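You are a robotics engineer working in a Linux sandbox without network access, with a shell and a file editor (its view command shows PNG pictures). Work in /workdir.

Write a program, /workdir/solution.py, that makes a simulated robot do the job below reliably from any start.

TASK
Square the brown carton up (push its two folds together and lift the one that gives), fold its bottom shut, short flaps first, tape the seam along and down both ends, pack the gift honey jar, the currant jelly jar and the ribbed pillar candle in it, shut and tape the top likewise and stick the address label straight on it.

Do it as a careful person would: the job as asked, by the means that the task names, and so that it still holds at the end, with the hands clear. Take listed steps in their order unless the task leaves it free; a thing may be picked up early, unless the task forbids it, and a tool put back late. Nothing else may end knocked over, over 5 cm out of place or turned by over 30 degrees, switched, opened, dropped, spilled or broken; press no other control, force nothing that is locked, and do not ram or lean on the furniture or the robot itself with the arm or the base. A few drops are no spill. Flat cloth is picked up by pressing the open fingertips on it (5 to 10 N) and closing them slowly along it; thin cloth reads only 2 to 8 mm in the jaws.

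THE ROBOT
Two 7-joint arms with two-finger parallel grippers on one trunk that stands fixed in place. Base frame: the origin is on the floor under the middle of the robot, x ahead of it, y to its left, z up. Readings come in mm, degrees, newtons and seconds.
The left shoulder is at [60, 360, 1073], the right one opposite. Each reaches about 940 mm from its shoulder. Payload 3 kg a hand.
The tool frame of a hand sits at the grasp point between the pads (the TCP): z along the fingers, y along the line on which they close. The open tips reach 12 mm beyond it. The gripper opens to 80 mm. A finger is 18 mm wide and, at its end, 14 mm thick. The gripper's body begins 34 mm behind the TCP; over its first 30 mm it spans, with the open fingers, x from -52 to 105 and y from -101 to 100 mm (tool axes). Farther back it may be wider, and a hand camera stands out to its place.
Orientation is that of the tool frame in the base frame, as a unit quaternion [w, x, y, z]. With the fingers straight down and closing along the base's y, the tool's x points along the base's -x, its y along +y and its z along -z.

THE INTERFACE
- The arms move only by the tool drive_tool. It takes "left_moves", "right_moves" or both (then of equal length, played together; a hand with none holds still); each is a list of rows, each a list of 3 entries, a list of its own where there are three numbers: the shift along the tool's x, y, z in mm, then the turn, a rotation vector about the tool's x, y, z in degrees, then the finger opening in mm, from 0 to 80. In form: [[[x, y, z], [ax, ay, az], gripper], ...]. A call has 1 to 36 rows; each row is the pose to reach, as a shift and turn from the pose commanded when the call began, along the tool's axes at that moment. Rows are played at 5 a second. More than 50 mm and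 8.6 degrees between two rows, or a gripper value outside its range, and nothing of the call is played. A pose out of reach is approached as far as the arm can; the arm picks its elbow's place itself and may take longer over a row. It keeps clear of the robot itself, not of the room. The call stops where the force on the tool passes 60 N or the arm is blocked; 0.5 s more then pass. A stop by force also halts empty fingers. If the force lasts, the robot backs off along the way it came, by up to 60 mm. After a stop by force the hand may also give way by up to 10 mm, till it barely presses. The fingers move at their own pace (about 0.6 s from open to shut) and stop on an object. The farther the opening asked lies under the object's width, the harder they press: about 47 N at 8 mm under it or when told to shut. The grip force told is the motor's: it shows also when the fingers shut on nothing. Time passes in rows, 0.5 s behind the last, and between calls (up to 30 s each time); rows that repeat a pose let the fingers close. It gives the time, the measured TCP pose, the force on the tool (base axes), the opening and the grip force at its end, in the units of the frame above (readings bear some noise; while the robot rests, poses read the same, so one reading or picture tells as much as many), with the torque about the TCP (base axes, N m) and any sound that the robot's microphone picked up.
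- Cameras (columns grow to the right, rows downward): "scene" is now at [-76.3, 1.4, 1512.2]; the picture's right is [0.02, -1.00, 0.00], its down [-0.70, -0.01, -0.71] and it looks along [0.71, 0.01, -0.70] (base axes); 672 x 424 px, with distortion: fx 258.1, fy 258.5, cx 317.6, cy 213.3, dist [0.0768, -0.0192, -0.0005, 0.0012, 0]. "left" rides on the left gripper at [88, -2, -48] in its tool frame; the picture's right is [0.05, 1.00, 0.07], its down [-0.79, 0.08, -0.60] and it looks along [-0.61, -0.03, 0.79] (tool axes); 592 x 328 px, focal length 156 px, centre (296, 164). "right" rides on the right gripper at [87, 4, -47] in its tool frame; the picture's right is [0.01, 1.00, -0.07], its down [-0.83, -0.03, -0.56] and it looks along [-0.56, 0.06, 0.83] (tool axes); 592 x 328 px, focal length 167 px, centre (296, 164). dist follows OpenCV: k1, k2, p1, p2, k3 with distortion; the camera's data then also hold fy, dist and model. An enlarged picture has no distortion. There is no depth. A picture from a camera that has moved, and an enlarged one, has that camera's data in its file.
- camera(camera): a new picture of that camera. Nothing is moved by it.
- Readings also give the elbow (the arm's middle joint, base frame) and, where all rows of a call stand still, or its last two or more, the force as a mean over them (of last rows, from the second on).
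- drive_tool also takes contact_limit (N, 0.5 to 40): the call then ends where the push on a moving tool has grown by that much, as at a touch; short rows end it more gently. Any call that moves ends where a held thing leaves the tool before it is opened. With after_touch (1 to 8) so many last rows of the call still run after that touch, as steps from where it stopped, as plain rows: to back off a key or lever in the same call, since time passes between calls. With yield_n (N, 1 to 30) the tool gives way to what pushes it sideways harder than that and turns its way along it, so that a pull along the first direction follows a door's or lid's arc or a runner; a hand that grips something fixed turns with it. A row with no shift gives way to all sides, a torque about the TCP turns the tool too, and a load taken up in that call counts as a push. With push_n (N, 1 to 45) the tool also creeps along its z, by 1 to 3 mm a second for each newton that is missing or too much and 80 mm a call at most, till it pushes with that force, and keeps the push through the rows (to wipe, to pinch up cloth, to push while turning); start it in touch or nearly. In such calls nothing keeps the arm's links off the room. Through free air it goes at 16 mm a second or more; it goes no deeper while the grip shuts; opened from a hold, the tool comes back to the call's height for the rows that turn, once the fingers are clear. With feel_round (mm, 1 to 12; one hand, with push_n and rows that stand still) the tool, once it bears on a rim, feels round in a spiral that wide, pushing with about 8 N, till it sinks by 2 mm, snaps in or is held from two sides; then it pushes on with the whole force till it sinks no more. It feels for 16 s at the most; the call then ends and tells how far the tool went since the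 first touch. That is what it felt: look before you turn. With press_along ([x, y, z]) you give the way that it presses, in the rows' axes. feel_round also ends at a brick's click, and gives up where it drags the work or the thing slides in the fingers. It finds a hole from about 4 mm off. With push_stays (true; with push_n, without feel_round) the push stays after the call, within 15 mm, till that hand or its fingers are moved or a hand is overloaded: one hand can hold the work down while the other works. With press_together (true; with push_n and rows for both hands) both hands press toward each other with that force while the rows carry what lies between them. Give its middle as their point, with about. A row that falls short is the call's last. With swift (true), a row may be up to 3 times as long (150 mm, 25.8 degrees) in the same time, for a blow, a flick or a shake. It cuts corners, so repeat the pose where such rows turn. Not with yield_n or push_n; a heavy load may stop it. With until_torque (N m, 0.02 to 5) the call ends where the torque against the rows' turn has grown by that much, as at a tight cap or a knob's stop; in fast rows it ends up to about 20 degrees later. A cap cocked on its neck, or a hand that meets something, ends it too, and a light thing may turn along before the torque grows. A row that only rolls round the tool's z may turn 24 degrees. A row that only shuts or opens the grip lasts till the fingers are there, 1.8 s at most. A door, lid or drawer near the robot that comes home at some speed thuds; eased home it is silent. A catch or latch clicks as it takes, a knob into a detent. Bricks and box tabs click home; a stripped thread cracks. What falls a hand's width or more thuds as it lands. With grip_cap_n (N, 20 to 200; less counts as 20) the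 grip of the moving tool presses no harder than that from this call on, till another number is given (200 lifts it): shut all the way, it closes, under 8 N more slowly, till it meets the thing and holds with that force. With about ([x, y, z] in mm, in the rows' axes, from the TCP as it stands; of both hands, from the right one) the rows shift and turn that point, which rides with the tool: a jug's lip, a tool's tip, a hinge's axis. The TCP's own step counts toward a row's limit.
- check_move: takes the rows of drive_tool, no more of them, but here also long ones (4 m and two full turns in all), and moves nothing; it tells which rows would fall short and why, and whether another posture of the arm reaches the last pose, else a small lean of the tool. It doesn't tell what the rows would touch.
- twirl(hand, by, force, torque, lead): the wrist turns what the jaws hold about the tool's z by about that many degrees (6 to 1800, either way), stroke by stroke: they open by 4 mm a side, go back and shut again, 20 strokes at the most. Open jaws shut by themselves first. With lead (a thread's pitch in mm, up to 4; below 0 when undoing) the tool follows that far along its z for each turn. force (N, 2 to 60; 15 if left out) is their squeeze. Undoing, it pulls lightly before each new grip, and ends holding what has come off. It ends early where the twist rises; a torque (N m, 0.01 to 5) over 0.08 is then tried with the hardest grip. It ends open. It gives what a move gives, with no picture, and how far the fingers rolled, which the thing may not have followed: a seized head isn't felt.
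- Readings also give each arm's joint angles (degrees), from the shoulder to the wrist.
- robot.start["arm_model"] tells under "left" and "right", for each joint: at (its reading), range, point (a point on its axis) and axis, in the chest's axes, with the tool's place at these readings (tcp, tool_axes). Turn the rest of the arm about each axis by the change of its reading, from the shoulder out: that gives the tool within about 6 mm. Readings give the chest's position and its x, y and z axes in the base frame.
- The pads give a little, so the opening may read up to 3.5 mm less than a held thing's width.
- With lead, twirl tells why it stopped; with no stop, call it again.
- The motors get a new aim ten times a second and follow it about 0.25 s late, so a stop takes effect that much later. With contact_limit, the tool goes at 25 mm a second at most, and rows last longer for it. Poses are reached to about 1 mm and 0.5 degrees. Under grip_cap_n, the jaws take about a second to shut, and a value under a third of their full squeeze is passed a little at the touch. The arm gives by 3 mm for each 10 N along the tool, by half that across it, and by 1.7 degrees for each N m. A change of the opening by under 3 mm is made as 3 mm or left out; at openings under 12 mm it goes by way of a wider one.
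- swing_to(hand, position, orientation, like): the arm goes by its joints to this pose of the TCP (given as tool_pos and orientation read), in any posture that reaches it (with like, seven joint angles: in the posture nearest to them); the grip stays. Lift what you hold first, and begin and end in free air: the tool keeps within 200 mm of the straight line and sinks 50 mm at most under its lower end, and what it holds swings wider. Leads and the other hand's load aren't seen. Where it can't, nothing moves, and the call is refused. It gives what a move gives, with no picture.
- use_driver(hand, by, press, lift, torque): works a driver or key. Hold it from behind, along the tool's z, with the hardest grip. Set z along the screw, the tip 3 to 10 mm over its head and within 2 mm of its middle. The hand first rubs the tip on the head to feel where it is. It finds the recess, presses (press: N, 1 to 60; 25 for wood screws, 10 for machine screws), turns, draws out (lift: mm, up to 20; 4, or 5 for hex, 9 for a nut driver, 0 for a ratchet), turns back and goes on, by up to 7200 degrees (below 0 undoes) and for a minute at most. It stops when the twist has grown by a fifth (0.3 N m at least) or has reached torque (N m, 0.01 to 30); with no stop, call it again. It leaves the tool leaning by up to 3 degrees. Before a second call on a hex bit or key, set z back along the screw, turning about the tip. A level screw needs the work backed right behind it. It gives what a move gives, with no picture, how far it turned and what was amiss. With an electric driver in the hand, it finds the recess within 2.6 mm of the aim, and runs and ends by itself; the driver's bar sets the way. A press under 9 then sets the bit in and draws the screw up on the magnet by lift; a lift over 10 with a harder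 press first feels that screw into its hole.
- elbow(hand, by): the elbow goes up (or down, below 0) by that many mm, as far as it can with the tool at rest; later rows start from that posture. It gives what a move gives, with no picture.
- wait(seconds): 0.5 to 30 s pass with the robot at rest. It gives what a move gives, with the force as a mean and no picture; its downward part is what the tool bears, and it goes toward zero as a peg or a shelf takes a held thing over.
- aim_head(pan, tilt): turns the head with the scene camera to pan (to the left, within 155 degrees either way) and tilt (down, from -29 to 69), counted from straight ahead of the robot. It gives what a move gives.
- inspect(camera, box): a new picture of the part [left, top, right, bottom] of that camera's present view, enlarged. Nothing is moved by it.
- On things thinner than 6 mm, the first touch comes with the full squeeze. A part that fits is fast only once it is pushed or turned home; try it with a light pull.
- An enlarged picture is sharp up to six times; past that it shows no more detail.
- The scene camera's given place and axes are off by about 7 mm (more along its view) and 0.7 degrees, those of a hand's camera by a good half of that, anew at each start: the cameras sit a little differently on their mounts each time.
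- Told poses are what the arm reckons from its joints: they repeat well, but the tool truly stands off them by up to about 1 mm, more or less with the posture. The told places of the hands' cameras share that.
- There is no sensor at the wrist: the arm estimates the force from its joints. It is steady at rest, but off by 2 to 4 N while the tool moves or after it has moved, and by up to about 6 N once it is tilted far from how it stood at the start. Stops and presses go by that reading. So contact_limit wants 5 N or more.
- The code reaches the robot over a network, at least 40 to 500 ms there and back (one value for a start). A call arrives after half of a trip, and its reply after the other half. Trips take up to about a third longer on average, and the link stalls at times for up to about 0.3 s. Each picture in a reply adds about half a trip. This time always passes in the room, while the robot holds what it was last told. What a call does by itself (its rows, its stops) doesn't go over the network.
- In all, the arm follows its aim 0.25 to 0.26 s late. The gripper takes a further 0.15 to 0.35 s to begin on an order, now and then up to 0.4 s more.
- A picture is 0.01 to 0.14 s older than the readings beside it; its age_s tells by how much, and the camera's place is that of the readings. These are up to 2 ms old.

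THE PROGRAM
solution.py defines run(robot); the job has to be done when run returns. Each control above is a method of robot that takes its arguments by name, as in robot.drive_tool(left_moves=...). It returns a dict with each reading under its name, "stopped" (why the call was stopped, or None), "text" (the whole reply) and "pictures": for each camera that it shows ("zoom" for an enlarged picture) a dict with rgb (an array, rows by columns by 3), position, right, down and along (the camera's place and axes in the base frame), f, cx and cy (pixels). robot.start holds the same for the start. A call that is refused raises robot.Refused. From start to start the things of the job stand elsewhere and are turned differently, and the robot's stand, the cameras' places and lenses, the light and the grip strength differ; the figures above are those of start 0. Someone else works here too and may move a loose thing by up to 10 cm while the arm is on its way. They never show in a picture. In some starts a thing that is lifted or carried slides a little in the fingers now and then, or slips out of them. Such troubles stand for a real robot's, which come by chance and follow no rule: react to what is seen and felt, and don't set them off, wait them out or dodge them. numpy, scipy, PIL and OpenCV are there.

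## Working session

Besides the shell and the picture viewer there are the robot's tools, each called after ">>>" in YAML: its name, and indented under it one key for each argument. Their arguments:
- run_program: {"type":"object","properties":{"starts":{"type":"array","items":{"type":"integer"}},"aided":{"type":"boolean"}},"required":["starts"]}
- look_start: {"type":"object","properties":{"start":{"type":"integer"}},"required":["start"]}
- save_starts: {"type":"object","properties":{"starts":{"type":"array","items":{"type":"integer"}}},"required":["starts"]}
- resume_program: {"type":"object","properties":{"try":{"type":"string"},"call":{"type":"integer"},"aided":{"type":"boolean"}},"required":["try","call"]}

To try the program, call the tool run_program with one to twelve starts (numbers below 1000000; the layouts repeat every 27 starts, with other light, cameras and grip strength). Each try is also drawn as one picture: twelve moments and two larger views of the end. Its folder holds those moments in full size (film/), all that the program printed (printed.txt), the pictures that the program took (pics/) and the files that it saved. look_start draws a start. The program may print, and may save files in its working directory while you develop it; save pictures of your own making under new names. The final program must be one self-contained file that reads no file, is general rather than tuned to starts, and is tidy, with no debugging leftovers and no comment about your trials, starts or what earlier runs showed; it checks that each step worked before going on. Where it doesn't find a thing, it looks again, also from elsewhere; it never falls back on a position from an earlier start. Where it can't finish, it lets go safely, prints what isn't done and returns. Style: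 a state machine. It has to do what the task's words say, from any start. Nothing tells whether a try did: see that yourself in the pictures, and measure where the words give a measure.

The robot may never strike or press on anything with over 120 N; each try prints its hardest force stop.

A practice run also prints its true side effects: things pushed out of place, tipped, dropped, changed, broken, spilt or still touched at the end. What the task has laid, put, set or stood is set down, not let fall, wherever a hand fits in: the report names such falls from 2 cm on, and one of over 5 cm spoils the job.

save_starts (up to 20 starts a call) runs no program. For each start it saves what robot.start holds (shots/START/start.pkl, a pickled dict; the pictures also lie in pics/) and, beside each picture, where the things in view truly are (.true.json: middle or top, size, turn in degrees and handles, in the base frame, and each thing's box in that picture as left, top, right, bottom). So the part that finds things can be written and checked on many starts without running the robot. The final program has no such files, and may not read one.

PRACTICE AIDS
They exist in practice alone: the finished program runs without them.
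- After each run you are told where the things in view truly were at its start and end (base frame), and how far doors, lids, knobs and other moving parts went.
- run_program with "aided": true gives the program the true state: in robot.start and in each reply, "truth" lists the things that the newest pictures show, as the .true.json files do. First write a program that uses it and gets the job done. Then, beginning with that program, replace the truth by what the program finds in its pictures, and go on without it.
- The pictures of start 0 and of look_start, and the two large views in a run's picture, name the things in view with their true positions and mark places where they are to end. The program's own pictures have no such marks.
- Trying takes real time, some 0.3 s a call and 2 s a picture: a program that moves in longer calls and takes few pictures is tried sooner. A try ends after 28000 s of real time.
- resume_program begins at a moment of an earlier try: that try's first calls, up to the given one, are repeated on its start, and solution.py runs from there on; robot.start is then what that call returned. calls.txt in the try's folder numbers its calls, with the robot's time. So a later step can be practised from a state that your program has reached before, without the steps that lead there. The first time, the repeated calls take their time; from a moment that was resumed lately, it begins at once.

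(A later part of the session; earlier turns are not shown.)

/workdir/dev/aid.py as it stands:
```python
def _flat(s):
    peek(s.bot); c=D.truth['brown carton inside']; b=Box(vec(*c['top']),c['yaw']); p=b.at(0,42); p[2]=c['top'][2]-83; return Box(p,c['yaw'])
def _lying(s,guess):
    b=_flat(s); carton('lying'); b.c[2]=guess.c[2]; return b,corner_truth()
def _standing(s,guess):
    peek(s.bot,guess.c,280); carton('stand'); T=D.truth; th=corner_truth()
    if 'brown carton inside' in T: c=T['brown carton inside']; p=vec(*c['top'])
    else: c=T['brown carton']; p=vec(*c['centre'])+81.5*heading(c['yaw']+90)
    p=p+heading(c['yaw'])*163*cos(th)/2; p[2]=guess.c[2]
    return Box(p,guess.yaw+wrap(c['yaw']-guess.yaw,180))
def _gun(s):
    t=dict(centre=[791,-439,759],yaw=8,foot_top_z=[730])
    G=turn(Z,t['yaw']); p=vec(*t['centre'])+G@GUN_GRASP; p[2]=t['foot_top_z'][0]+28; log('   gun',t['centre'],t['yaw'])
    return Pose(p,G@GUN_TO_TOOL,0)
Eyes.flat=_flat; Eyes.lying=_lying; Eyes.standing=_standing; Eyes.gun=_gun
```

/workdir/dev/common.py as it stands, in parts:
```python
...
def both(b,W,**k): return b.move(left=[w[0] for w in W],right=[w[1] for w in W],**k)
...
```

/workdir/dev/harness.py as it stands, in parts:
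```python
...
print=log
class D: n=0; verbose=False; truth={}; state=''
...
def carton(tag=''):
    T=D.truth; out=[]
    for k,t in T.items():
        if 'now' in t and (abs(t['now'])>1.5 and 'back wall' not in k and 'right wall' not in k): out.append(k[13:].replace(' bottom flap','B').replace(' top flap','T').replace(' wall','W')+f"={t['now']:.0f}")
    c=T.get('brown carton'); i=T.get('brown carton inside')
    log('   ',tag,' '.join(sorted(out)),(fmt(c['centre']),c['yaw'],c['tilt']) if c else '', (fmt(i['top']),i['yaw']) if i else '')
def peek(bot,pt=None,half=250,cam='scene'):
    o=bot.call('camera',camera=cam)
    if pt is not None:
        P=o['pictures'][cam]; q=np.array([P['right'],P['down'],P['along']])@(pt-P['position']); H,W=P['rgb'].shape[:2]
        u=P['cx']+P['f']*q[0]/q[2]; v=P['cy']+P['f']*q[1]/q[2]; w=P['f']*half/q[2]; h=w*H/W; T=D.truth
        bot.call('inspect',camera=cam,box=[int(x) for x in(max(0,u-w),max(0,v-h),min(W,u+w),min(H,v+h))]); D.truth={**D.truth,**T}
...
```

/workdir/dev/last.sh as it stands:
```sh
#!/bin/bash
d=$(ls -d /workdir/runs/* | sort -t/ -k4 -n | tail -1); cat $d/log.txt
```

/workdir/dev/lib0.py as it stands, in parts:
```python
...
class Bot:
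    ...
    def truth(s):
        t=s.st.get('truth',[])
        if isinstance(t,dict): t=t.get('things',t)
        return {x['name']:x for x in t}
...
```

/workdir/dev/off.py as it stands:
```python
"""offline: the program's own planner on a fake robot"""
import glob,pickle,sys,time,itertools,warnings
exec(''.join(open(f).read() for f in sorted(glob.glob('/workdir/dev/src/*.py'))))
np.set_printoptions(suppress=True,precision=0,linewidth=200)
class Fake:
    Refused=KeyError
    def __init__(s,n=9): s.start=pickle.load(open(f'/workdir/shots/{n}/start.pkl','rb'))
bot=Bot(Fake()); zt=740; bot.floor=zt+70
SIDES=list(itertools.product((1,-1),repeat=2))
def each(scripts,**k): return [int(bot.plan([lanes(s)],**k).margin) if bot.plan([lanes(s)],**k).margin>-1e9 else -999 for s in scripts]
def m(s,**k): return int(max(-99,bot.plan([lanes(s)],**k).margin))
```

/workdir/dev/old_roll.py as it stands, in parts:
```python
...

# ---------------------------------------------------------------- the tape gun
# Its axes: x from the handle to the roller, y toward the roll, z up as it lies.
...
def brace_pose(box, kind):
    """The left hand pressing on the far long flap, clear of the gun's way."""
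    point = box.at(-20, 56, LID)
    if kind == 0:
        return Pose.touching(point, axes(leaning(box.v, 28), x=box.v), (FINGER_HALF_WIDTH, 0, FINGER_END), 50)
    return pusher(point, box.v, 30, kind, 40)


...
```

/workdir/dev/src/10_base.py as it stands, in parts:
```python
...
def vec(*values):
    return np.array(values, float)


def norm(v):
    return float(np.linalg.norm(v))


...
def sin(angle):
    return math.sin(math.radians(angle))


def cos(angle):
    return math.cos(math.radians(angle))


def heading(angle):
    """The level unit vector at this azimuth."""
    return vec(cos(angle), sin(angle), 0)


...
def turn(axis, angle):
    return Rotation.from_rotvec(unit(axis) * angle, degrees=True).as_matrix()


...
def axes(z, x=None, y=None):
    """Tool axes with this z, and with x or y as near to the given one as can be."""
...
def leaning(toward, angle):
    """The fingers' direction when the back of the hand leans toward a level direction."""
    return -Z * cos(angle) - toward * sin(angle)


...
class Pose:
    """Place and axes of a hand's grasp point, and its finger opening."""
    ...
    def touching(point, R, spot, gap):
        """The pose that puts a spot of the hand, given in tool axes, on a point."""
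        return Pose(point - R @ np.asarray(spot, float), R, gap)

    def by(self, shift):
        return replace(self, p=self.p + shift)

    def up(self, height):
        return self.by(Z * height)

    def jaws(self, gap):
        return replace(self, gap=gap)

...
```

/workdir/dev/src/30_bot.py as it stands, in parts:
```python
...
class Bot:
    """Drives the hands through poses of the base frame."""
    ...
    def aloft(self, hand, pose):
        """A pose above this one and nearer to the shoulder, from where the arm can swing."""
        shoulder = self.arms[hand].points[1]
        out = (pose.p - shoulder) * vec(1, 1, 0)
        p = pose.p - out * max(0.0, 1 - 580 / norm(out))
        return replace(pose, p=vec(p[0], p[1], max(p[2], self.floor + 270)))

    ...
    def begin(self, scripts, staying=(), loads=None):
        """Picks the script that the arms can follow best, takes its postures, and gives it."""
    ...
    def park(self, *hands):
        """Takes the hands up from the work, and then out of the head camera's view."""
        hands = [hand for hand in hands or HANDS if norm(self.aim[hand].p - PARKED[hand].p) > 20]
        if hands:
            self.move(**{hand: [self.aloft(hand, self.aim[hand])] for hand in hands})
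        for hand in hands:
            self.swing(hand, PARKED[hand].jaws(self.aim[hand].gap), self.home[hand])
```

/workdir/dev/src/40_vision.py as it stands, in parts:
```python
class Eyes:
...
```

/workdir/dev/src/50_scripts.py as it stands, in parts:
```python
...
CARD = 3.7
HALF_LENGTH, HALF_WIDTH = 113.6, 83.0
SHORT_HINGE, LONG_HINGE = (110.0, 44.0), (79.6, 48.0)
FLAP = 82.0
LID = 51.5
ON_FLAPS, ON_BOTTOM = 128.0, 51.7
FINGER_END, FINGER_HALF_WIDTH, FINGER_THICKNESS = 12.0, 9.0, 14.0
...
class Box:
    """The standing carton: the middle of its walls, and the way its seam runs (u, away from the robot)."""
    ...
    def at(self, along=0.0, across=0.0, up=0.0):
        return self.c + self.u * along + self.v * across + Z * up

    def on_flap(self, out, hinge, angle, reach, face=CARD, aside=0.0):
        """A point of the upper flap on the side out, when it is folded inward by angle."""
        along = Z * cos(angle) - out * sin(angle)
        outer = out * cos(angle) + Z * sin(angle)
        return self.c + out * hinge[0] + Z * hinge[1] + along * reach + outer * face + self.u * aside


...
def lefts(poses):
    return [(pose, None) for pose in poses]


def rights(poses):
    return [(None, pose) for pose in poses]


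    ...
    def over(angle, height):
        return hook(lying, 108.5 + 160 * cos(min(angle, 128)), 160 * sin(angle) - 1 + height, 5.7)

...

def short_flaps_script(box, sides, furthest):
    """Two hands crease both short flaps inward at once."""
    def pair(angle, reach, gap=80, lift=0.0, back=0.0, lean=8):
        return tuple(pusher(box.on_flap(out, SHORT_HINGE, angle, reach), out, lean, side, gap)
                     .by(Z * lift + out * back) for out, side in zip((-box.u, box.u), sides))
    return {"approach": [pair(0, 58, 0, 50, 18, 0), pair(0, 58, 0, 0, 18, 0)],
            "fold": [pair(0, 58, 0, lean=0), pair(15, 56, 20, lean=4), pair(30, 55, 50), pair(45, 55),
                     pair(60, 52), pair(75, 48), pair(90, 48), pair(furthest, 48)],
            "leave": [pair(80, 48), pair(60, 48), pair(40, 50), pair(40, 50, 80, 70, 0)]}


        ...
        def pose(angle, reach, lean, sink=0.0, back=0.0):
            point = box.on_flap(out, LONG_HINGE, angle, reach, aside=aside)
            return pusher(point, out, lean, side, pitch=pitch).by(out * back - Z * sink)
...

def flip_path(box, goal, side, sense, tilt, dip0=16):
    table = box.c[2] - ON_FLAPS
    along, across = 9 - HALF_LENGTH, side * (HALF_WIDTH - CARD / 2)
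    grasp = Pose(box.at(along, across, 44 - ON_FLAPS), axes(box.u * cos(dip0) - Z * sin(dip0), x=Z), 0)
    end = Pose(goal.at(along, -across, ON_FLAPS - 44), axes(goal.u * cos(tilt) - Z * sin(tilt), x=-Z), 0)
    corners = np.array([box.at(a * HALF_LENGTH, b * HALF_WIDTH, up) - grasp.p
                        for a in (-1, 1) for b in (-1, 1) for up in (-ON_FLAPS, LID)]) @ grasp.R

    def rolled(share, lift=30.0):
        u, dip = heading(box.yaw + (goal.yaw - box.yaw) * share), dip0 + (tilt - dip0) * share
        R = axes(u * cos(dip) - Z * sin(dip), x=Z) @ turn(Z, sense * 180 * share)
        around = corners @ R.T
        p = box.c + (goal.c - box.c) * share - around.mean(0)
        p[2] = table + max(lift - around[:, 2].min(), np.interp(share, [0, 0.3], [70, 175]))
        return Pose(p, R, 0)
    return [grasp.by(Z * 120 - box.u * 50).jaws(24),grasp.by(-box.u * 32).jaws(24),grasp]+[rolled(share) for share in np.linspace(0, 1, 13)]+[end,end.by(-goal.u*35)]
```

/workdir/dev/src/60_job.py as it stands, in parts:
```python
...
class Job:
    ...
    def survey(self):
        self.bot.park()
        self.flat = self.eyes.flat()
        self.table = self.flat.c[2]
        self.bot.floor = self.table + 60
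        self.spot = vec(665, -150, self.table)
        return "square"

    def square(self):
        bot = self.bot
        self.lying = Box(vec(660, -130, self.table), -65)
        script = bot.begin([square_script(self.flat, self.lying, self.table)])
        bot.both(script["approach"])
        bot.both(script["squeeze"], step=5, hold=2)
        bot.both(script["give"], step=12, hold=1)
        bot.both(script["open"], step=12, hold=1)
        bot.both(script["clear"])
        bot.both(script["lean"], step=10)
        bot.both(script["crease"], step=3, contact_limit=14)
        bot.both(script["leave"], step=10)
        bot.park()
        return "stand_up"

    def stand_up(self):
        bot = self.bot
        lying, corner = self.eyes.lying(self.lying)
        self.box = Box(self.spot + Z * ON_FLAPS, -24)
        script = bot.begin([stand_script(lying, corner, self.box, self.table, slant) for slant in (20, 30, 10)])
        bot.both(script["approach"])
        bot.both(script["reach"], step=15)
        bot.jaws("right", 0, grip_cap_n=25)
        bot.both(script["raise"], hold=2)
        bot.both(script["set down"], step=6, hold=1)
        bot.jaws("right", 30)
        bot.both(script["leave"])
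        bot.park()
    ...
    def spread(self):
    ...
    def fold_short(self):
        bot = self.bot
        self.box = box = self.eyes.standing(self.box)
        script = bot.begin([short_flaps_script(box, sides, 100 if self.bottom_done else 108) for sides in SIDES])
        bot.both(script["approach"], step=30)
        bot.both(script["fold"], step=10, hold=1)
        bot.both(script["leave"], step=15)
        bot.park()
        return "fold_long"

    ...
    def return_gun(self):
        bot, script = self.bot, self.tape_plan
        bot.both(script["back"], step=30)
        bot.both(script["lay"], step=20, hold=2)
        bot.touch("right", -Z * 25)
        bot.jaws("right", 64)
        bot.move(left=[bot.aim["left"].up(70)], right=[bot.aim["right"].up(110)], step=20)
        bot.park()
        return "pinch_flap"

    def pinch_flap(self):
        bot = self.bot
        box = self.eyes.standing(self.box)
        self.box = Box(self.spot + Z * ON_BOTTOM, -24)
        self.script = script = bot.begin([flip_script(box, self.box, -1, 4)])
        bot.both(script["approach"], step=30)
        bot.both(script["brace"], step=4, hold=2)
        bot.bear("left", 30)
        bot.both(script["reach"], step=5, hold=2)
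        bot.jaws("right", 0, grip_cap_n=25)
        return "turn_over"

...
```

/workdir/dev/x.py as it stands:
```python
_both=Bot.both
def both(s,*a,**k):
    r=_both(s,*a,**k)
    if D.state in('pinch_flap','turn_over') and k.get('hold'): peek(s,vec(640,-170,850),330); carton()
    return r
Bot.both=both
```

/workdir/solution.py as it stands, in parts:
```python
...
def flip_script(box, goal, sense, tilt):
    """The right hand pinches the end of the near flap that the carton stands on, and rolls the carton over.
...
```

```bash
cd /workdir/dev; python - <<'E'
p='src/50_scripts.py'; s=open(p).read()
i=s.index('def flip_path')
s=s[:i]+'''def flip_script(box, goal, dips, kind):
    """The right hand pinches the near end of a long flap that the carton stands on, and rolls the carton over.

    Its inner finger has to push the short flap beside it inward, so the left hand holds the carton down.
    """
    def facing(share):
        u, dip = heading(box.yaw + (goal.yaw - box.yaw) * share), np.interp(share, [0, 1], dips)
        return axes(u * cos(dip) - Z * sin(dip), x=Z) @ turn(Z, -180 * share)

    along, across, table = 8 - HALF_LENGTH, HALF_WIDTH - CARD / 2, box.c[2] - ON_FLAPS
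    grasp = Pose(box.at(along, across, 42 - ON_FLAPS), facing(0), 0)
    end = Pose(goal.at(along, -across, ON_FLAPS - 42), facing(1), 0)
    corners = np.array([box.at(a * HALF_LENGTH, b * HALF_WIDTH, up) - grasp.p
                        for a in (-1, 1) for b in (-1, 1) for up in (-ON_FLAPS, LID)]) @ grasp.R

    def rolled(share):
        around = corners @ facing(share).T
        p = box.c + (goal.c - box.c) * share - around.mean(0)
        p[2] = table + max(25 - around[:, 2].min(), np.interp(share, [0, 0.3], [65, 150]))
        return Pose(p, facing(share), 0)

    brace = brace_pose(box, kind)
    return {"approach": [(brace.up(40), grasp.by(Z * 120 - box.u * 50).jaws(24)),
                         (brace.up(6), grasp.by(-box.u * 32).jaws(24))],
            "brace": lefts([brace.up(-3)]),
            "reach": rights([grasp.jaws(24)]),
            "clear": lefts([brace.up(40), brace.up(130).by(box.v * 200 - box.u * 60)]),
            "roll": rights([rolled(share) for share in np.linspace(0, 1, 13)]),
            "set down": rights([end.up(25), end]),
            "leave": rights([end.by(-goal.u * 36).jaws(24), end.by(Z * 150 - goal.u * 40).jaws(24)])}
'''
open(p,'w').write(s)
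p='src/60_job.py'; s=open(p).read()
s=s.replace("bot.begin([flip_script(box, self.box, -1, 4)])","bot.begin([flip_script(box, self.box, (16, 4), kind) for kind in (0, 1, -1)])")
open(p,'w').write(s)
E
cat > t3.py <<'E'
from off import *
bot.floor=zt+50
for dips in ((16,4),(16,-4),(18,12)):
  for gy in (-24,-15):
    row=[]
    for x,y in ((665,-150),(640,-110),(665,-230),(690,-150),(640,-200)):
        b=Box(vec(x,y,zt+ON_FLAPS),-24); g=Box(vec(x,y,zt+ON_BOTTOM),gy)
        row.append([m(flip_script(b,g,dips,k)) for k in (0,1)])
    print(dips,gy,row)
E
python t3.py;  python b.py -r 48 done -f pinch_flap -s spread -v pinch_flap=2,turn_over
```

```text
resume 048_start9 call 134Traceback (most recent call last):
  File "/workdir/dev/t3.py", line 8, in <module>
    row.append([m(flip_script(b,g,dips,k)) for k in (0,1)])
                  ~~~~~~~~~~~^^^^^^^^^^^^
  File "<string>", line 620, in flip_script
NameError: name 'brace_pose' is not defined
```

```bash
cd /workdir/dev; python - <<'E'
s=open('old_roll.py').read(); i=s.index('# ---------------------------------------------------------------- the tape gun')
t=open('src/55_tape.py').read()
open('src/55_tape.py','w').write('\n\n'+s[i:]+t); open('old_roll.py','w').write(s[:i])
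E
git init -q . 2>/dev/null; git add -A >/dev/null 2>&1; git -c user.name=a -c user.email=a@b commit -qm ctx5 2>&1 | tail -1
python t3.py;  python b.py -r 48 done -f pinch_flap -s spread -v pinch_flap=2,turn_over
```

```text
bash: line 62: git: command not found
(16, 4) -24 [[-8, -8], [-18, -18], [-3, 3], [-12, -12], [1, 1]]
(16, 4) -15 [[5, 5], [2, 2], [-3, 10], [3, 3], [2, 9]]
(16, -4) -24 [[2, 2], [0, 0], [-3, 7], [1, 1], [2, 5]]
(16, -4) -15 [[7, 7], [4, 4], [-3, 8], [6, 6], [2, 7]]
(18, 12) -24 [[-32, -32], [-43, -43], [-3, 4], [-35, -35], [-13, -13]]
(18, 12) -15 [[1, 1], [-11, -11], [-3, 10], [0, 0], [0, 9]]
resume 048_start9 call 134
```

```bash
cd /workdir/dev; mkdir -p bak; cp -r src bak/src_$(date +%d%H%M); python - <<'E'
p='src/60_job.py'; s=open(p).read()
s=s.replace("(16, 4), kind)","(16, 0), kind)").replace("Box(self.spot + Z * ON_BOTTOM, -24)","Box(self.spot + Z * ON_BOTTOM - Y * 40, -20)")
open(p,'w').write(s)
E
python b.py -r 48 done -f pinch_flap -s spread -v pinch_flap=2,turn_over
```

```text
resume 048_start9 call 134
```

>>> resume_program:
  try: "048_start9"
  call: 134
  aided: true

```text
start 9: the program ran to its end; ended at 310 s after 7 calls; force stops 0; side effects: none; picture: runs/053_start9/film.png
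truly, at the start (base frame, mm): gift honey jar middle [807.0, 313.0, 765.0], turned -30.0 degrees; brown carton inside top [646.0, -42.0, 814.0], turned -86.0 degrees; currant jelly jar middle [709.0, 159.0, 765.0], turned -72.0 degrees; ribbed pillar candle middle [638.0, 315.0, 760.0], turned -141.0 degrees; address label middle [903.0, 125.0, 805.0], turned -94.0 degrees; brown carton front bottom flap middle [599.0, -45.0, 732.0], turned to 0.0 degrees (shut 90.0, open 0.0); brown carton left bottom flap middle [601.0, -15.0, 739.0], turned to 0.0 degrees (shut 90.0, open 0.0); brown carton back bottom flap middle [611.0, -205.0, 741.0], turned to 0.0 degrees (shut 90.0, open 0.0); brown carton left wall middle [686.0, -9.0, 739.0], turned to 2.0 degrees (shut 90.0, open 0.0); brown carton back wall middle [699.0, -198.0, 741.0], turned to 178.0 degrees (shut 90.0, open 0.0); brown carton left top flap middle [770.0, -3.0, 739.0], turned to 0.0 degrees (shut 90.0, open 0.0); brown carton front top flap middle [776.0, -32.0, 732.0], turned to 0.0 degrees (shut 90.0, open 0.0); brown carton back top flap middle [788.0, -192.0, 741.0], turned to 0.0 degrees (shut 90.0, open 0.0); parcel string ball middle [789.0, 449.0, 760.0], turned -117.0 degrees
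truly, at the end (base frame, mm): brown carton middle [633.0, -226.0, 859.0], turned -23.0 degrees; gift honey jar middle [807.0, 313.0, 765.0], turned -30.0 degrees; brown carton inside top [664.0, -151.0, 901.0], turned -23.0 degrees; currant jelly jar middle [709.0, 159.0, 765.0], turned -72.0 degrees; ribbed pillar candle middle [638.0, 315.0, 760.0], turned -141.0 degrees; address label middle [903.0, 125.0, 805.0], turned -94.0 degrees; brown carton left bottom flap middle [600.0, -126.0, 903.0], turned to 90.0 degrees (shut 90.0, open 0.0); brown carton left wall middle [564.0, -109.0, 859.0], turned to 87.8 degrees (shut 90.0, open 0.0); brown carton back bottom flap middle [685.0, -115.0, 907.0], turned to 90.3 degrees (shut 90.0, open 0.0); brown carton front bottom flap middle [648.0, -189.0, 907.0], turned to 90.2 degrees (shut 90.0, open 0.0); brown carton back wall middle [701.0, -77.0, 859.0], turned to 92.2 degrees (shut 90.0, open 0.0); brown carton left top flap middle [564.0, -109.0, 774.0], turned to 0.0 degrees (shut 90.0, open 0.0); brown carton back top flap middle [701.0, -78.0, 770.0], turned to 0.2 degrees (shut 90.0, open 0.0); brown carton right wall middle [770.0, -195.0, 859.0], turned to 87.8 degrees (shut 90.0, open 0.0); brown carton front top flap middle [633.0, -226.0, 770.0], turned to 0.6 degrees (shut 90.0, open 0.0)
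truly, parts that move: brown carton front bottom flap turns from 90 (shut) to 0 (open) degrees: 0 at the start, 0 to 90.2 on the way, 90.2 at the end; brown carton left bottom flap turns from 90 (shut) to 0 (open) degrees: 0 at the start, 0 to 90 on the way, 90 at the end; brown carton back bottom flap turns from 90 (shut) to 0 (open) degrees: 0 at the start, 0 to 90.3 on the way, 90.3 at the end; brown carton left wall turns from 90 (shut) to 0 (open) degrees: 2 at the start, 2 to 87.8 on the way, 87.8 at the end; brown carton back wall turns from 90 (shut) to 0 (open) degrees: 178 at the start, 92.2 to 178 on the way, 92.2 at the end; brown carton left top flap turns from 90 (shut) to 0 (open) degrees: 0 at the start, 0 to 0 on the way, 0 at the end; brown carton front top flap turns from 90 (shut) to 0 (open) degrees: 0 at the start, 0 to 0.6 on the way, 0.6 at the end; brown carton back top flap turns from 90 (shut) to 0 (open) degrees: 0 at the start, 0 to 0.2 on the way, 0.2 at the end
```

```bash
cd /workdir/dev; ./last.sh; python mont.py -c 3 -w 520 'pics/*zoom.png'
```

```text
== pinch_flap @134 t=305
    stand  ('633,-226,859', -23.0, 90) ('664,-151,901', -23.0)
   plan 0/3 margin 6
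 [138] swing:3 l 524,13,1061 F2,-1,-0 g50 r 380,-500,1150 F1,-0,-1 g24

    ~~~~~~~~~~^^^^^^^^^^^^^^^^^^^^^^^^^^^^^^^^^^^^
  File "solution.py", line 389, in swing
    reply = self.call("swing_to", hand=hand, position=pose.p.tolist(), orientation=[w, x, y, z],
                      like=posture.tolist())
  File "solution.py", line 947, in call
    o=_call(s,name,**k); D.n+=1
  File "solution.py", line 236, in call
    raise Trouble(f"the robot refused {name}: {refusal}") from None
<run_path>.Trouble: the robot refused swing_to: it found no way there; nothing moved

[-18.   7.  49. 117.  27.  57. -97.] [  5. -42. -22. 142. -15.  78.  -9.]
    end backB=90 frontB=90 leftB=90 leftW=88 rightB=90 ('633,-226,859', -23.0, 90) ('664,-151,901', -23.0)
/workdir/runs/053_start9 (1040, 326) ['173_zoom.png', '178_zoom.png']
```

View /tmp/m.png

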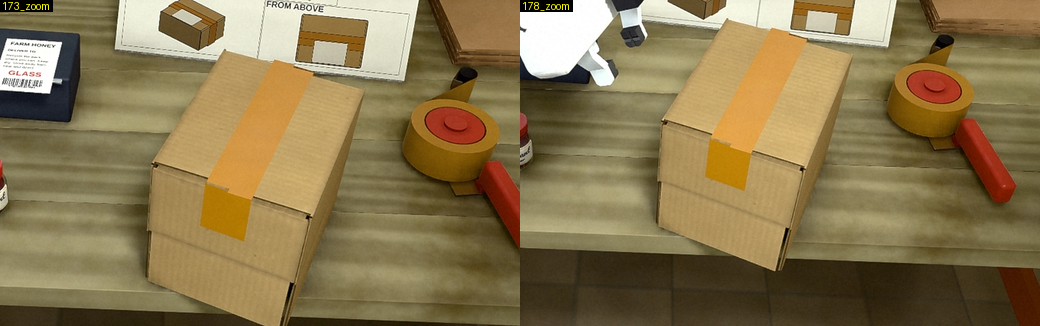

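```bash
cd /workdir/dev; python - <<'E'
p='src/30_bot.py'; s=open(p).read()
s=s.replace('''        return replace(pose, p=vec(p[0], p[1], max(p[2], self.floor + 270)))''','''        y = max(p[1], 120) if hand == "left" else min(p[1], -230)
        return replace(pose, p=vec(p[0], y, max(p[2], self.floor + 270)))''').replace("A pose above this one and nearer to the shoulder,","A pose above this one, nearer to the shoulder and clear of the other hand,")
open(p,'w').write(s)
E
python t3.py; python b.py -r 48 done -f pinch_flap -s spread -v pinch_flap=2,turn_over
```

```text
(16, 4) -24 [[-4, -4], [-17, -17], [6, 6], [-9, -9], [3, 3]]
(16, 4) -15 [[6, 6], [1, 1], [10, 10], [3, 3], [8, 8]]
(16, -4) -24 [[2, 2], [0, 0], [6, 6], [1, 1], [8, 8]]
(16, -4) -15 [[7, 7], [5, 5], [8, 8], [6, 6], [7, 7]]
(18, 12) -24 [[-25, -25], [-43, -43], [3, 3], [-31, -31], [-16, -16]]
(18, 12) -15 [[2, 2], [0, 0], [7, 7], [0, 0], [4, 4]]
resume 048_start9 call 134
```

>>> resume_program:
  try: "048_start9"
  call: 134
  aided: true

```text
start 9: the program ran to its end; ended at 367 s after 36 calls; force stops 0; side effects: none; picture: runs/054_start9/film.png
truly, at the start (base frame, mm): gift honey jar middle [807.0, 313.0, 765.0], turned -30.0 degrees; brown carton inside top [646.0, -42.0, 814.0], turned -86.0 degrees; currant jelly jar middle [709.0, 159.0, 765.0], turned -72.0 degrees; ribbed pillar candle middle [638.0, 315.0, 760.0], turned -141.0 degrees; address label middle [903.0, 125.0, 805.0], turned -94.0 degrees; brown carton front bottom flap middle [599.0, -45.0, 732.0], turned to 0.0 degrees (shut 90.0, open 0.0); brown carton left bottom flap middle [601.0, -15.0, 739.0], turned to 0.0 degrees (shut 90.0, open 0.0); brown carton back bottom flap middle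 [611.0, -205.0, 741.0], turned to 0.0 degrees (shut 90.0, open 0.0); brown carton left wall middle [686.0, -9.0, 739.0], turned to 2.0 degrees (shut 90.0, open 0.0); brown carton back wall middle [699.0, -198.0, 741.0], turned to 178.0 degrees (shut 90.0, open 0.0); brown carton left top flap middle [770.0, -3.0, 739.0], turned to 0.0 degrees (shut 90.0, open 0.0); brown carton front top flap middle [776.0, -32.0, 732.0], turned to 0.0 degrees (shut 90.0, open 0.0); brown carton back top flap middle [788.0, -192.0, 741.0], turned to 0.0 degrees (shut 90.0, open 0.0); parcel string ball middle [789.0, 449.0, 760.0], turned -117.0 degrees
truly, at the end (base frame, mm): brown carton middle [715.0, -113.0, 780.0], turned -23.0 degrees; gift honey jar middle [807.0, 313.0, 765.0], turned -30.0 degrees; currant jelly jar middle [709.0, 159.0, 765.0], turned -72.0 degrees; ribbed pillar candle middle [638.0, 315.0, 760.0], turned -141.0 degrees; address label middle [903.0, 125.0, 805.0], turned -94.0 degrees
truly, parts that move: brown carton front bottom flap turns from 90 (shut) to 0 (open) degrees: 0 at the start, 0 to 90.2 on the way, 90.2 at the end; brown carton left bottom flap turns from 90 (shut) to 0 (open) degrees: 0 at the start, 0 to 90 on the way, 89.9 at the end; brown carton back bottom flap turns from 90 (shut) to 0 (open) degrees: 0 at the start, 0 to 90.3 on the way, 90.2 at the end; brown carton left wall turns from 90 (shut) to 0 (open) degrees: 2 at the start, 2 to 87.8 on the way, 87.7 at the end; brown carton back wall turns from 90 (shut) to 0 (open) degrees: 178 at the start, 92.2 to 178 on the way, 92.3 at the end; brown carton left top flap turns from 90 (shut) to 0 (open) degrees: 0 at the start, 0 to 18 on the way, 6.1 at the end; brown carton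 front top flap turns from 90 (shut) to 0 (open) degrees: 0 at the start, 0 to 0.6 on the way, 0.2 at the end; brown carton back top flap turns from 90 (shut) to 0 (open) degrees: 0 at the start, -1.3 to 0.8 on the way, -1.3 at the end
```

```bash
cd /workdir/dev; ./last.sh; python mont.py -c 3 -w 520 'pics/*zoom.png'
```

```text
== pinch_flap @134 t=305
    stand  ('633,-226,859', -23.0, 90) ('664,-151,901', -23.0)
   plan 0/3 margin 6
 [138] swing:3 l 525,120,1061 F1,0,-1 g50 r 381,-500,1150 F-0,0,-0 g24
 [140] pinch_flap:5 l 669,-94,932 F0,-0,-2 g50 r 570,-23,774 F-0,1,-0 g24
 [141] pinch_flap:6 l 670,-94,924 F-0,-1,2 g50 r 570,-23,774 F-0,1,-0 g24
     backB=90 frontB=90 leftB=90 leftW=88 rightB=90 ('633,-226,859', -23.0, 90) ('664,-151,901', -23.0)
 [144] bear:6 l 670,-94,924 F-3,0,11 g50 r 570,-23,774 F-0,1,-0 g24
 [145] bear:6 l 670,-95,924 F-3,0,20 g50 r 570,-23,774 F-0,1,-0 g24
 [146] bear:6 l 670,-95,924 F-5,2,26 g50 r 570,-23,774 F-0,1,-0 g24
 [147] bear:6 l 670,-95,924 F-6,2,29 g50 r 570,-23,774 F-0,1,-0 g24
 [148] pinch_flap:8 l 672,-94,924 F1,-1,27 g50 r 596,-33,775 F-10,4,2 g24
     backB=90 frontB=90 leftB=90 leftT=18 leftW=88 rightB=90 ('635,-226,859', -23.0, 90) ('667,-151,901', -23.0)
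 [151] pinch_flap:9 l 673,-95,924 F2,-3,28 g50 r 597,-34,773 F-6,3,-1 g2
== turn_over @151 t=330
 [152] turn_over:2 l 692,113,1056 F0,0,-1 g50
     backB=90 frontB=90 leftB=90 leftT=18 leftW=88 rightB=90 ('640,-228,859', -22.0, 90) ('671,-153,901', -22.0)
 [155] turn_over:3 r 547,-252,937 F0,1,-3 g3
 [156] turn_over:3 r 554,-236,949 F0,0,-2 g2
     backB=90 frontB=90 leftB=90 leftT=16 leftW=88 rightB=90 ('699,-127,830', -26.0, 88) ('652,-196,792', -26.0)
 [159] turn_over:4 r 538,-230,870 F-0,1,4 g2
     backB=90 frontB=90 leftB=90 leftT=14 leftW=88 rightB=90 ('700,-116,780', -21.0, 90) 
 [162] turn_over:5 r 537,-230,870 F0,0,-0 g24
 [163] turn_over:6 r 500,-216,1019 F1,-0,-1 g24
     backB=90 frontB=90 leftB=90 leftT=6 leftW=88 ('715,-113,780', -23.0, 90) 
 [166] park:4 l 600,149,1061 F0,-0,-1 g50 r 500,-230,1061 F0,1,-2 g24
== spread @168 t=366
    end  ('715,-113,780', -23.0, 90) 
/workdir/runs/054_start9 (1560, 978) ['173_zoom.png', '180_zoom.png', '187_zoom.png', '191_zoom.png', '195_zoom.png', '198_zoom.png', '202_zoom.png', '207_zoom.png']
```

View /tmp/m.png

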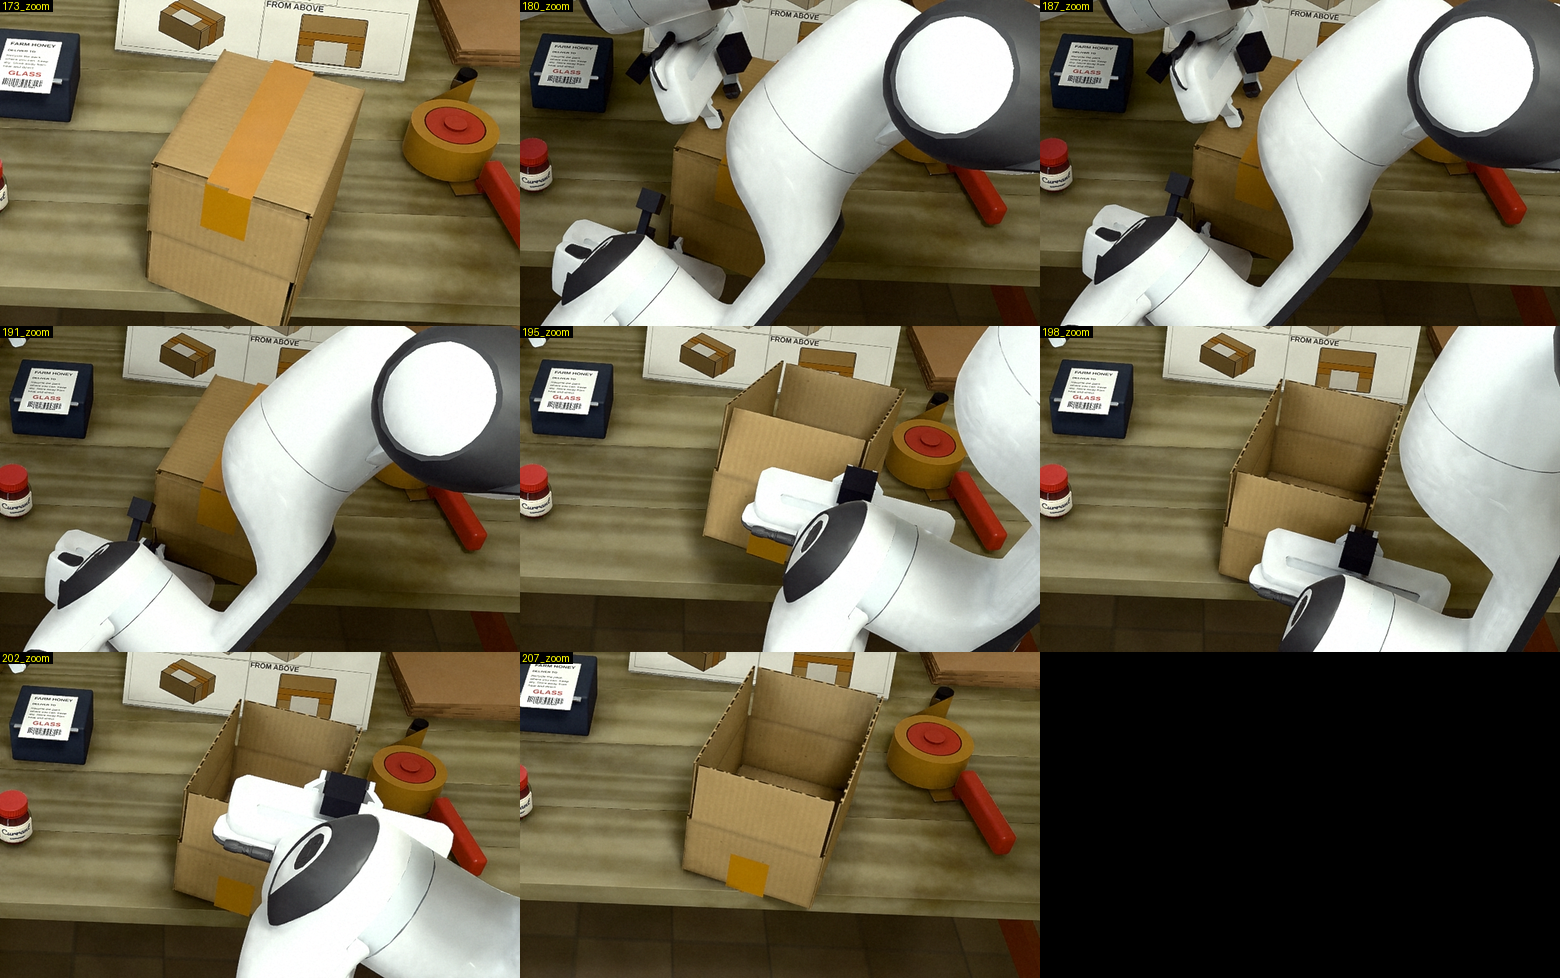

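```bash
cd /workdir/dev
cat lay.py | head -40; python lay.py | head -40
```

```text
import sys,json,pickle,numpy as np,cv2
sys.path.insert(0,'/workdir/dev')
from cam import *
ims=[]
for n in range(20):
    st=pickle.load(open(f'/workdir/shots/{n}/start.pkl','rb')); P=dict(st['pictures']['scene'])
    for k in('position','right','down','along'): P[k]=A(P[k],float)
    d=json.load(open(f'/workdir/shots/{n}/pics/000_scene.true.json')); d=d if isinstance(d,list) else d.get('things',d); T={t['name']:t for t in d}
    zt=T['brown carton inside']['top'][2]-84
    s=.24; im=rect(P,[0,0,zt],[0,-1,0],[1,0,0],(-500,850),(420,1080),s).copy()
    def px(x,y): return (int((-y+500)*s),int((1080-x)*s))
    for y in range(-800,500,200): cv2.line(im,px(420,y),px(440,y),(255,255,0) if y==0 else (255,255,255))
    for x in(500,600,700,800,900): cv2.line(im,px(x,500),px(x,470),(255,255,255)); cv2.line(im,px(x,-10),px(x,10),(0,255,255))
    for k,col in(('gift honey jar',(255,255,0)),('currant jelly jar',(255,0,0)),('ribbed pillar candle',(0,255,0)),('parcel string ball',(255,255,255)),('address label',(0,0,255))):
        if k in T: cv2.circle(im,px(*T[k]['centre'][:2]),int(T[k]['size'][0]/2*s),col,1)
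    cv2.putText(im,str(n),(3,14),0,.5,(0,255,255),1); ims.append(im)
    c=T['brown carton inside']; u=A([np.cos(np.radians(c['yaw'])),np.sin(np.radians(c['yaw']))]); v=A([-u[1],u[0]]); cc=A(c['top'][:2])+42*v+80*u
    print(n,int(zt),'carton',cc.astype(int),int(c['yaw']),*[f"{k.split()[-2][:3]} {int(T[k]['centre'][0])},{int(T[k]['centre'][1])}"+(f",{int(T[k]['yaw'])}" if 'label' in k or 'gun' in k else '') for k in('gift honey jar','currant jelly jar','ribbed pillar candle','parcel string ball','address label','red tape gun') if k in T])
M=np.vstack([np.hstack(ims[i:i+4]) for i in range(0,20,4)]); cv2.imwrite('/tmp/m.png',M[:,:,::-1])
0 742 carton [ 763 -294] -96 hon 678,147 jel 652,-59 pil 758,200 str 819,265 add 835,16,-85
1 743 carton [ 716 -295] -92 hon 610,0 jel 874,180 pil 697,44 str 766,198 add 831,14,-125 tap 704,-648,-39
2 749 carton [ 684 -332] -98 hon 735,-83 jel 754,133 pil 701,3 str 737,223 add 849,11,-117
3 739 carton [ 695 -315] -79 hon 690,-37 jel 639,101 pil 598,13 add 861,-31,-98
4 739 carton [ 728 -287] -73 hon 625,153 jel 647,36 pil 747,155 str 755,330 add 799,15,-82
5 747 carton [ 751 -283] -103 hon 814,135 jel 656,23 pil 703,75 str 796,332 add 830,26,-85 tap 818,-624,28
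6 746 carton [ 742 -466] -71 hon 776,47 jel 683,3 pil 695,-139 str 876,200 add 871,-102,-94
7 748 carton [ 691 -312] -86 hon 621,-4 jel 726,-41 pil 714,130 add 861,44,-103 tap 716,-586,40
8 748 carton [ 704 -235] -109 hon 812,178 jel 626,36 pil 718,15 str 877,343 add 864,39,-96
9 730 carton [ 693 -118] -86 hon 807,313 jel 709,159 pil 638,315 str 789,449 add 903,125,-94
10 739 carton [ 757 -177] -85 hon 816,256 jel 730,106 pil 603,277 str 783,366 add 827,146,-86
11 730 carton [ 690 -235] -75 hon 650,47 jel 648,228 pil 624,122 str 716,402 add 855,105,-114
12 747 carton [ 664 -333] -63 hon 785,79 jel 586,-28 pil 683,98 str 728,262 add 793,-45,-93
13 737 carton [ 714 -395] -97 hon 698,105 jel 591,45 pil 569,-91 add 782,-66,-80
14 731 carton [ 742 -387] -87 hon 664,-61 jel 886,61 pil 720,119 add 851,-83,-108
15 736 carton [ 645 -193] -91 hon 637,263 jel 774,178 pil 675,74 str 806,387 add 853,103,-93
16 748 carton [ 696 -302] -116 hon 879,52 jel 790,117 pil 643,31 str 777,263 add 853,-47,-97 tap 690,-666,10
17 737 carton [ 737 -192] -81 hon 710,127 jel 751,347 pil 637,105 str 750,454 add 871,158,-89
18 738 carton [ 675 -102] -82 hon 597,284 jel 688,265 pil 762,195 str 775,404 add 863,104,-89
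19 732 carton [ 759 -304] -84 hon 690,101 jel 613,121 pil 641,-17 str 812,301 add 803,30,-90
```

View /tmp/m.png

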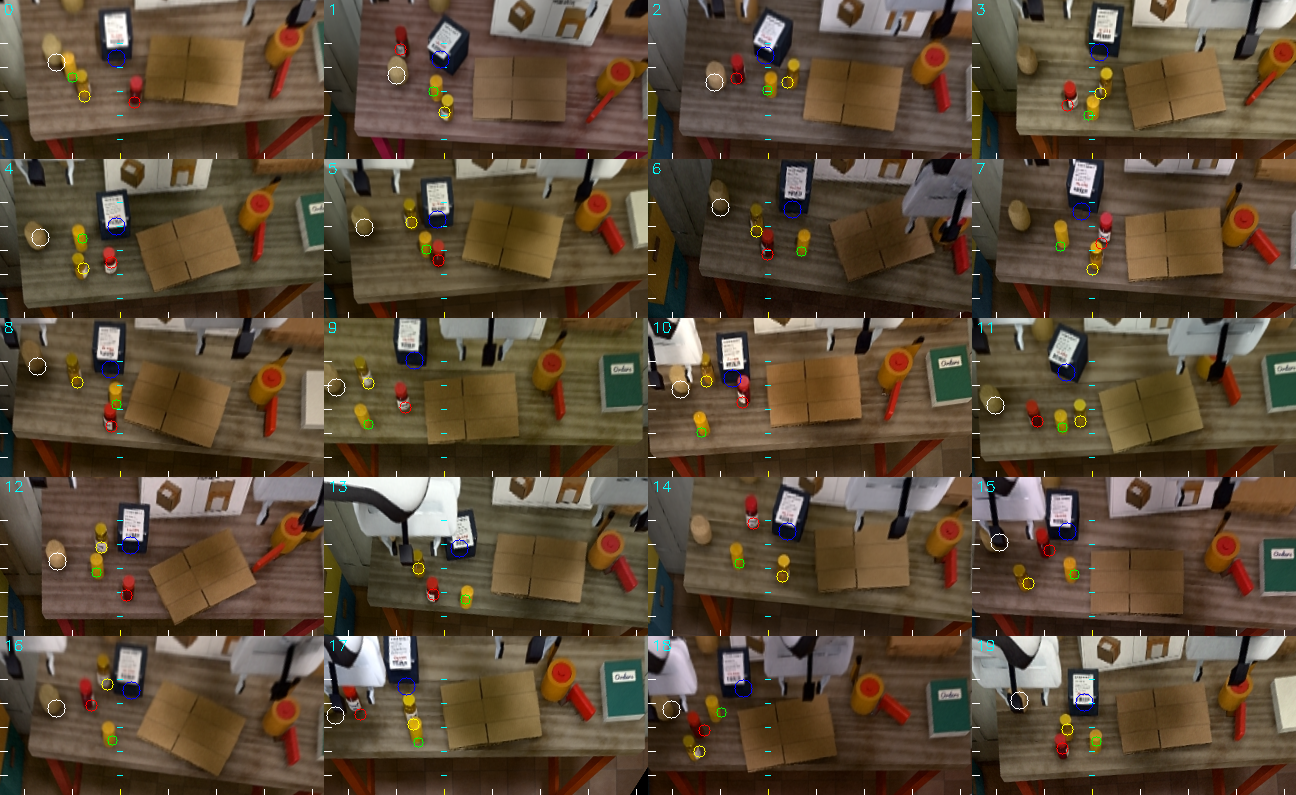

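```bash
cd /workdir/dev; python - <<'E'
p='src/50_scripts.py'; s=open(p).read()
s=s.replace('''def short_flaps_script(box, sides, furthest):
    """Two hands crease both short flaps inward at once."""''','''def flare_script(box):
    """Shut fingers bend the short flaps out a little, so that the hand can go down between them."""
    def pair(angle, lift=0.0):
        return tuple(Pose.touching(box.on_flap(out, SHORT_HINGE, angle, 62, 0), axes(leaning(-box.u, lean), x=out),
                                   (FINGER_HALF_WIDTH, 0, FINGER_END), 0).up(lift)
                     for out, lean in ((-box.u, 0), (box.u, 8)))
    return {"approach": [pair(22, 55)],
            "bend": [pair(angle) for angle in (22, 0, -20, -45)],
            "leave": [pair(-20), pair(5), pair(5, 55)]}


def short_flaps_script(box, sides, first, furthest):
    """Two hands crease both short flaps inward at once, from the angle first on."""''')
s=s.replace('''    return {"approach": [pair(0, 58, 0, 50, 18, 0), pair(0, 58, 0, 0, 18, 0)],''','''    back = 18 - FLAP * sin(first)
    return {"approach": [pair(0, 58, 0, 50, back, 0), pair(0, 58, 0, 0, back, 0)],''')
s+='''

# ---------------------------------------------------------------- the goods

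@dataclass(frozen=True)
class Good:
    """A thing to pack: its size, its place in the carton, and where the hand's camera points there."""
    name: str
    radius: float
    height: float
    along: float
    across: float
    camera: float


GOODS = (Good("pillar candle", 24, 60, 0, 41, -90), Good("honey jar", 26, 70, 52, -4, 180),
         Good("jelly jar", 26, 70, -52, -4, 0))
GRIP_DEPTH = 4.0


def carry_script(start, end, height):
    """The left hand takes a thing from above at start, and carries it at this height to end."""
    def over(pose):
        return pose.up(height - pose.p[2])
    return {"approach": lefts([start.up(110).jaws(80), start.up(45).jaws(80)]),
            "reach": lefts([start.jaws(80)]),
            "lift": lefts([start.up(20)]),
            "carry": lefts([over(start), over(end), end.up(18)]),
            "leave": lefts([end.up(150).jaws(64)])}
'''
open(p,'w').write(s)
p='src/60_job.py'; s=open(p).read()
s=s.replace('''        bot.park()
        return "fold_short"
''','''        bot.park()
        return "flare" if self.bottom_done else "fold_short"

    def flare(self):
        bot = self.bot
        self.box = box = self.eyes.standing(self.box)
        script = bot.begin([flare_script(box)])
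        bot.both(script["approach"])
        bot.both(script["bend"], step=12, hold=1)
        bot.both(script["leave"], step=20)
        bot.park()
        self.packed = []
        return "pack"

    def pack(self):
        bot = self.bot
        good = GOODS[len(self.packed)]
        self.box = box = self.eyes.standing(self.box)
        top = self.eyes.good(good)
        end = Pose(box.at(good.along, good.across, 2 * CARD - ON_BOTTOM + good.height - GRIP_DEPTH),
                   axes(-Z, x=heading(box.yaw + good.camera)), 0)
        script = bot.begin([carry_script(Pose(top - Z * GRIP_DEPTH, end.R, 0), end, self.table + 200 + good.height)])
        bot.both(script["approach"])
        bot.both(script["reach"], step=15)
        bot.jaws("left", 0, grip_cap_n=40)
        bot.both(script["lift"], step=10, hold=1)
        bot.both(script["carry"], step=25, hold=2)
        bot.touch("left", -Z * 30)
        bot.jaws("left", 64)
        bot.both(script["leave"], step=20)
        bot.park()
        self.packed.append(good)
        return "pack" if len(self.packed) < len(GOODS) else "fold_short"
''').replace("short_flaps_script(box, sides, 100 if self.bottom_done else 108)","short_flaps_script(box, sides, *((-22, 100) if self.bottom_done else (0, 108)))").replace('''        return "pinch_flap"''','''        return "take_label" if self.bottom_done else "pinch_flap"''')
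open(p,'w').write(s)
p='aid.py'; s=open(p).read()
s=s.replace("p=vec(*c['centre'])+81.5*heading(c['yaw']+90)","p=min((vec(*c['centre'])+k*81.5*heading(c['yaw']+90) for k in(1,-1)),key=lambda q:norm(q-guess.c))")
s+='''def _good(s,g):
    peek(s.bot); t=next(t for k,t in D.truth.items() if g.name in k); return vec(*t['centre'])+Z*g.height/2
Eyes.good=_good
'''
open(p,'w').write(s)
E
cat > x.py <<'E'
_touch=Bot.touch
def touch(s,*a,**k):
    r=_touch(s,*a,**k)
    if D.state in('pack',): peek(s,vec(670,-190,800),260); carton()
    return r
Bot.touch=touch
E
python b.py -r 54 spread -s take_label -v pack,flare=2
```

```text
resume 054_start9 call 168
```

>>> resume_program:
  try: "054_start9"
  call: 168
  aided: true

```text
start 9: the program ran to its end; ended at 400 s after 16 calls; force stops 0; side effects: none; picture: runs/055_start9/film.png
truly, at the start (base frame, mm): gift honey jar middle [807.0, 313.0, 765.0], turned -30.0 degrees; brown carton inside top [646.0, -42.0, 814.0], turned -86.0 degrees; currant jelly jar middle [709.0, 159.0, 765.0], turned -72.0 degrees; ribbed pillar candle middle [638.0, 315.0, 760.0], turned -141.0 degrees; address label middle [903.0, 125.0, 805.0], turned -94.0 degrees; brown carton front bottom flap middle [599.0, -45.0, 732.0], turned to 0.0 degrees (shut 90.0, open 0.0); brown carton left bottom flap middle [601.0, -15.0, 739.0], turned to 0.0 degrees (shut 90.0, open 0.0); brown carton back bottom flap middle [611.0, -205.0, 741.0], turned to 0.0 degrees (shut 90.0, open 0.0); brown carton left wall middle [686.0, -9.0, 739.0], turned to 2.0 degrees (shut 90.0, open 0.0); brown carton back wall middle [699.0, -198.0, 741.0], turned to 178.0 degrees (shut 90.0, open 0.0); brown carton left top flap middle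 [770.0, -3.0, 739.0], turned to 0.0 degrees (shut 90.0, open 0.0); brown carton front top flap middle [776.0, -32.0, 732.0], turned to 0.0 degrees (shut 90.0, open 0.0); brown carton back top flap middle [788.0, -192.0, 741.0], turned to 0.0 degrees (shut 90.0, open 0.0); parcel string ball middle [789.0, 449.0, 760.0], turned -117.0 degrees
truly, at the end (base frame, mm): brown carton middle [651.0, -155.0, 780.0], turned -24.0 degrees; gift honey jar middle [807.0, 313.0, 765.0], turned -30.0 degrees; currant jelly jar middle [709.0, 159.0, 765.0], turned -72.0 degrees; ribbed pillar candle middle [638.0, 315.0, 760.0], turned -141.0 degrees; address label middle [903.0, 125.0, 805.0], turned -94.0 degrees; brown carton back top flap middle [590.0, -308.0, 869.0], turned to -1.5 degrees (shut 90.0, open 0.0)
truly, parts that move: brown carton front bottom flap turns from 90 (shut) to 0 (open) degrees: 0 at the start, 0 to 90.2 on the way, 90.2 at the end; brown carton left bottom flap turns from 90 (shut) to 0 (open) degrees: 0 at the start, 0 to 90 on the way, 89.9 at the end; brown carton back bottom flap turns from 90 (shut) to 0 (open) degrees: 0 at the start, 0 to 90.3 on the way, 90.2 at the end; brown carton left wall turns from 90 (shut) to 0 (open) degrees: 2 at the start, 2 to 87.8 on the way, 87.7 at the end; brown carton back wall turns from 90 (shut) to 0 (open) degrees: 178 at the start, 92.2 to 178 on the way, 92.3 at the end; brown carton left top flap turns from 90 (shut) to 0 (open) degrees: 0 at the start, 0 to 63.6 on the way, 31.5 at the end; brown carton front top flap turns from 90 (shut) to 0 (open) degrees: 0 at the start, -18.6 to 0.6 on the way, -18.6 at the end; brown carton back top flap turns from 90 (shut) to 0 (open) degrees: 0 at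 the start, -3.3 to 0.8 on the way, -1.5 at the end
```

```bash
cd /workdir/dev; ./last.sh; python mont.py -c 4 -w 400 'pics/*zoom.png'
```

```text
== spread @168 t=366
    stand  ('715,-113,780', -23.0, 90) 
== flare @180 t=399
    stand  ('651,-155,780', -24.0, 90) ('618,-229,738', -24.0)
   plan 0/1 margin -1
Traceback (most recent call last):
  File "solution.py", line 1061, in run
    state=job.step(state) if hasattr(job,'step') else getattr(job,state)()
                                                      ~~~~~~~~~~~~~~~~~~^^
  File "solution.py", line 879, in flare
    script = bot.begin([flare_script(box)])
  File "solution.py", line 400, in begin
    raise Trouble("the arms cannot reach the work")
<run_path>.Trouble: the arms cannot reach the work

[-20. -38.  -3. 143.  -2.  76. -22.] [  5. -42. -22. 142. -15.  78.  -9.]
    end  ('651,-155,780', -24.0, 90) ('618,-229,738', -24.0)
/workdir/runs/055_start9 (1200, 251) ['211_zoom.png', '224_zoom.png', '226_zoom.png']
```

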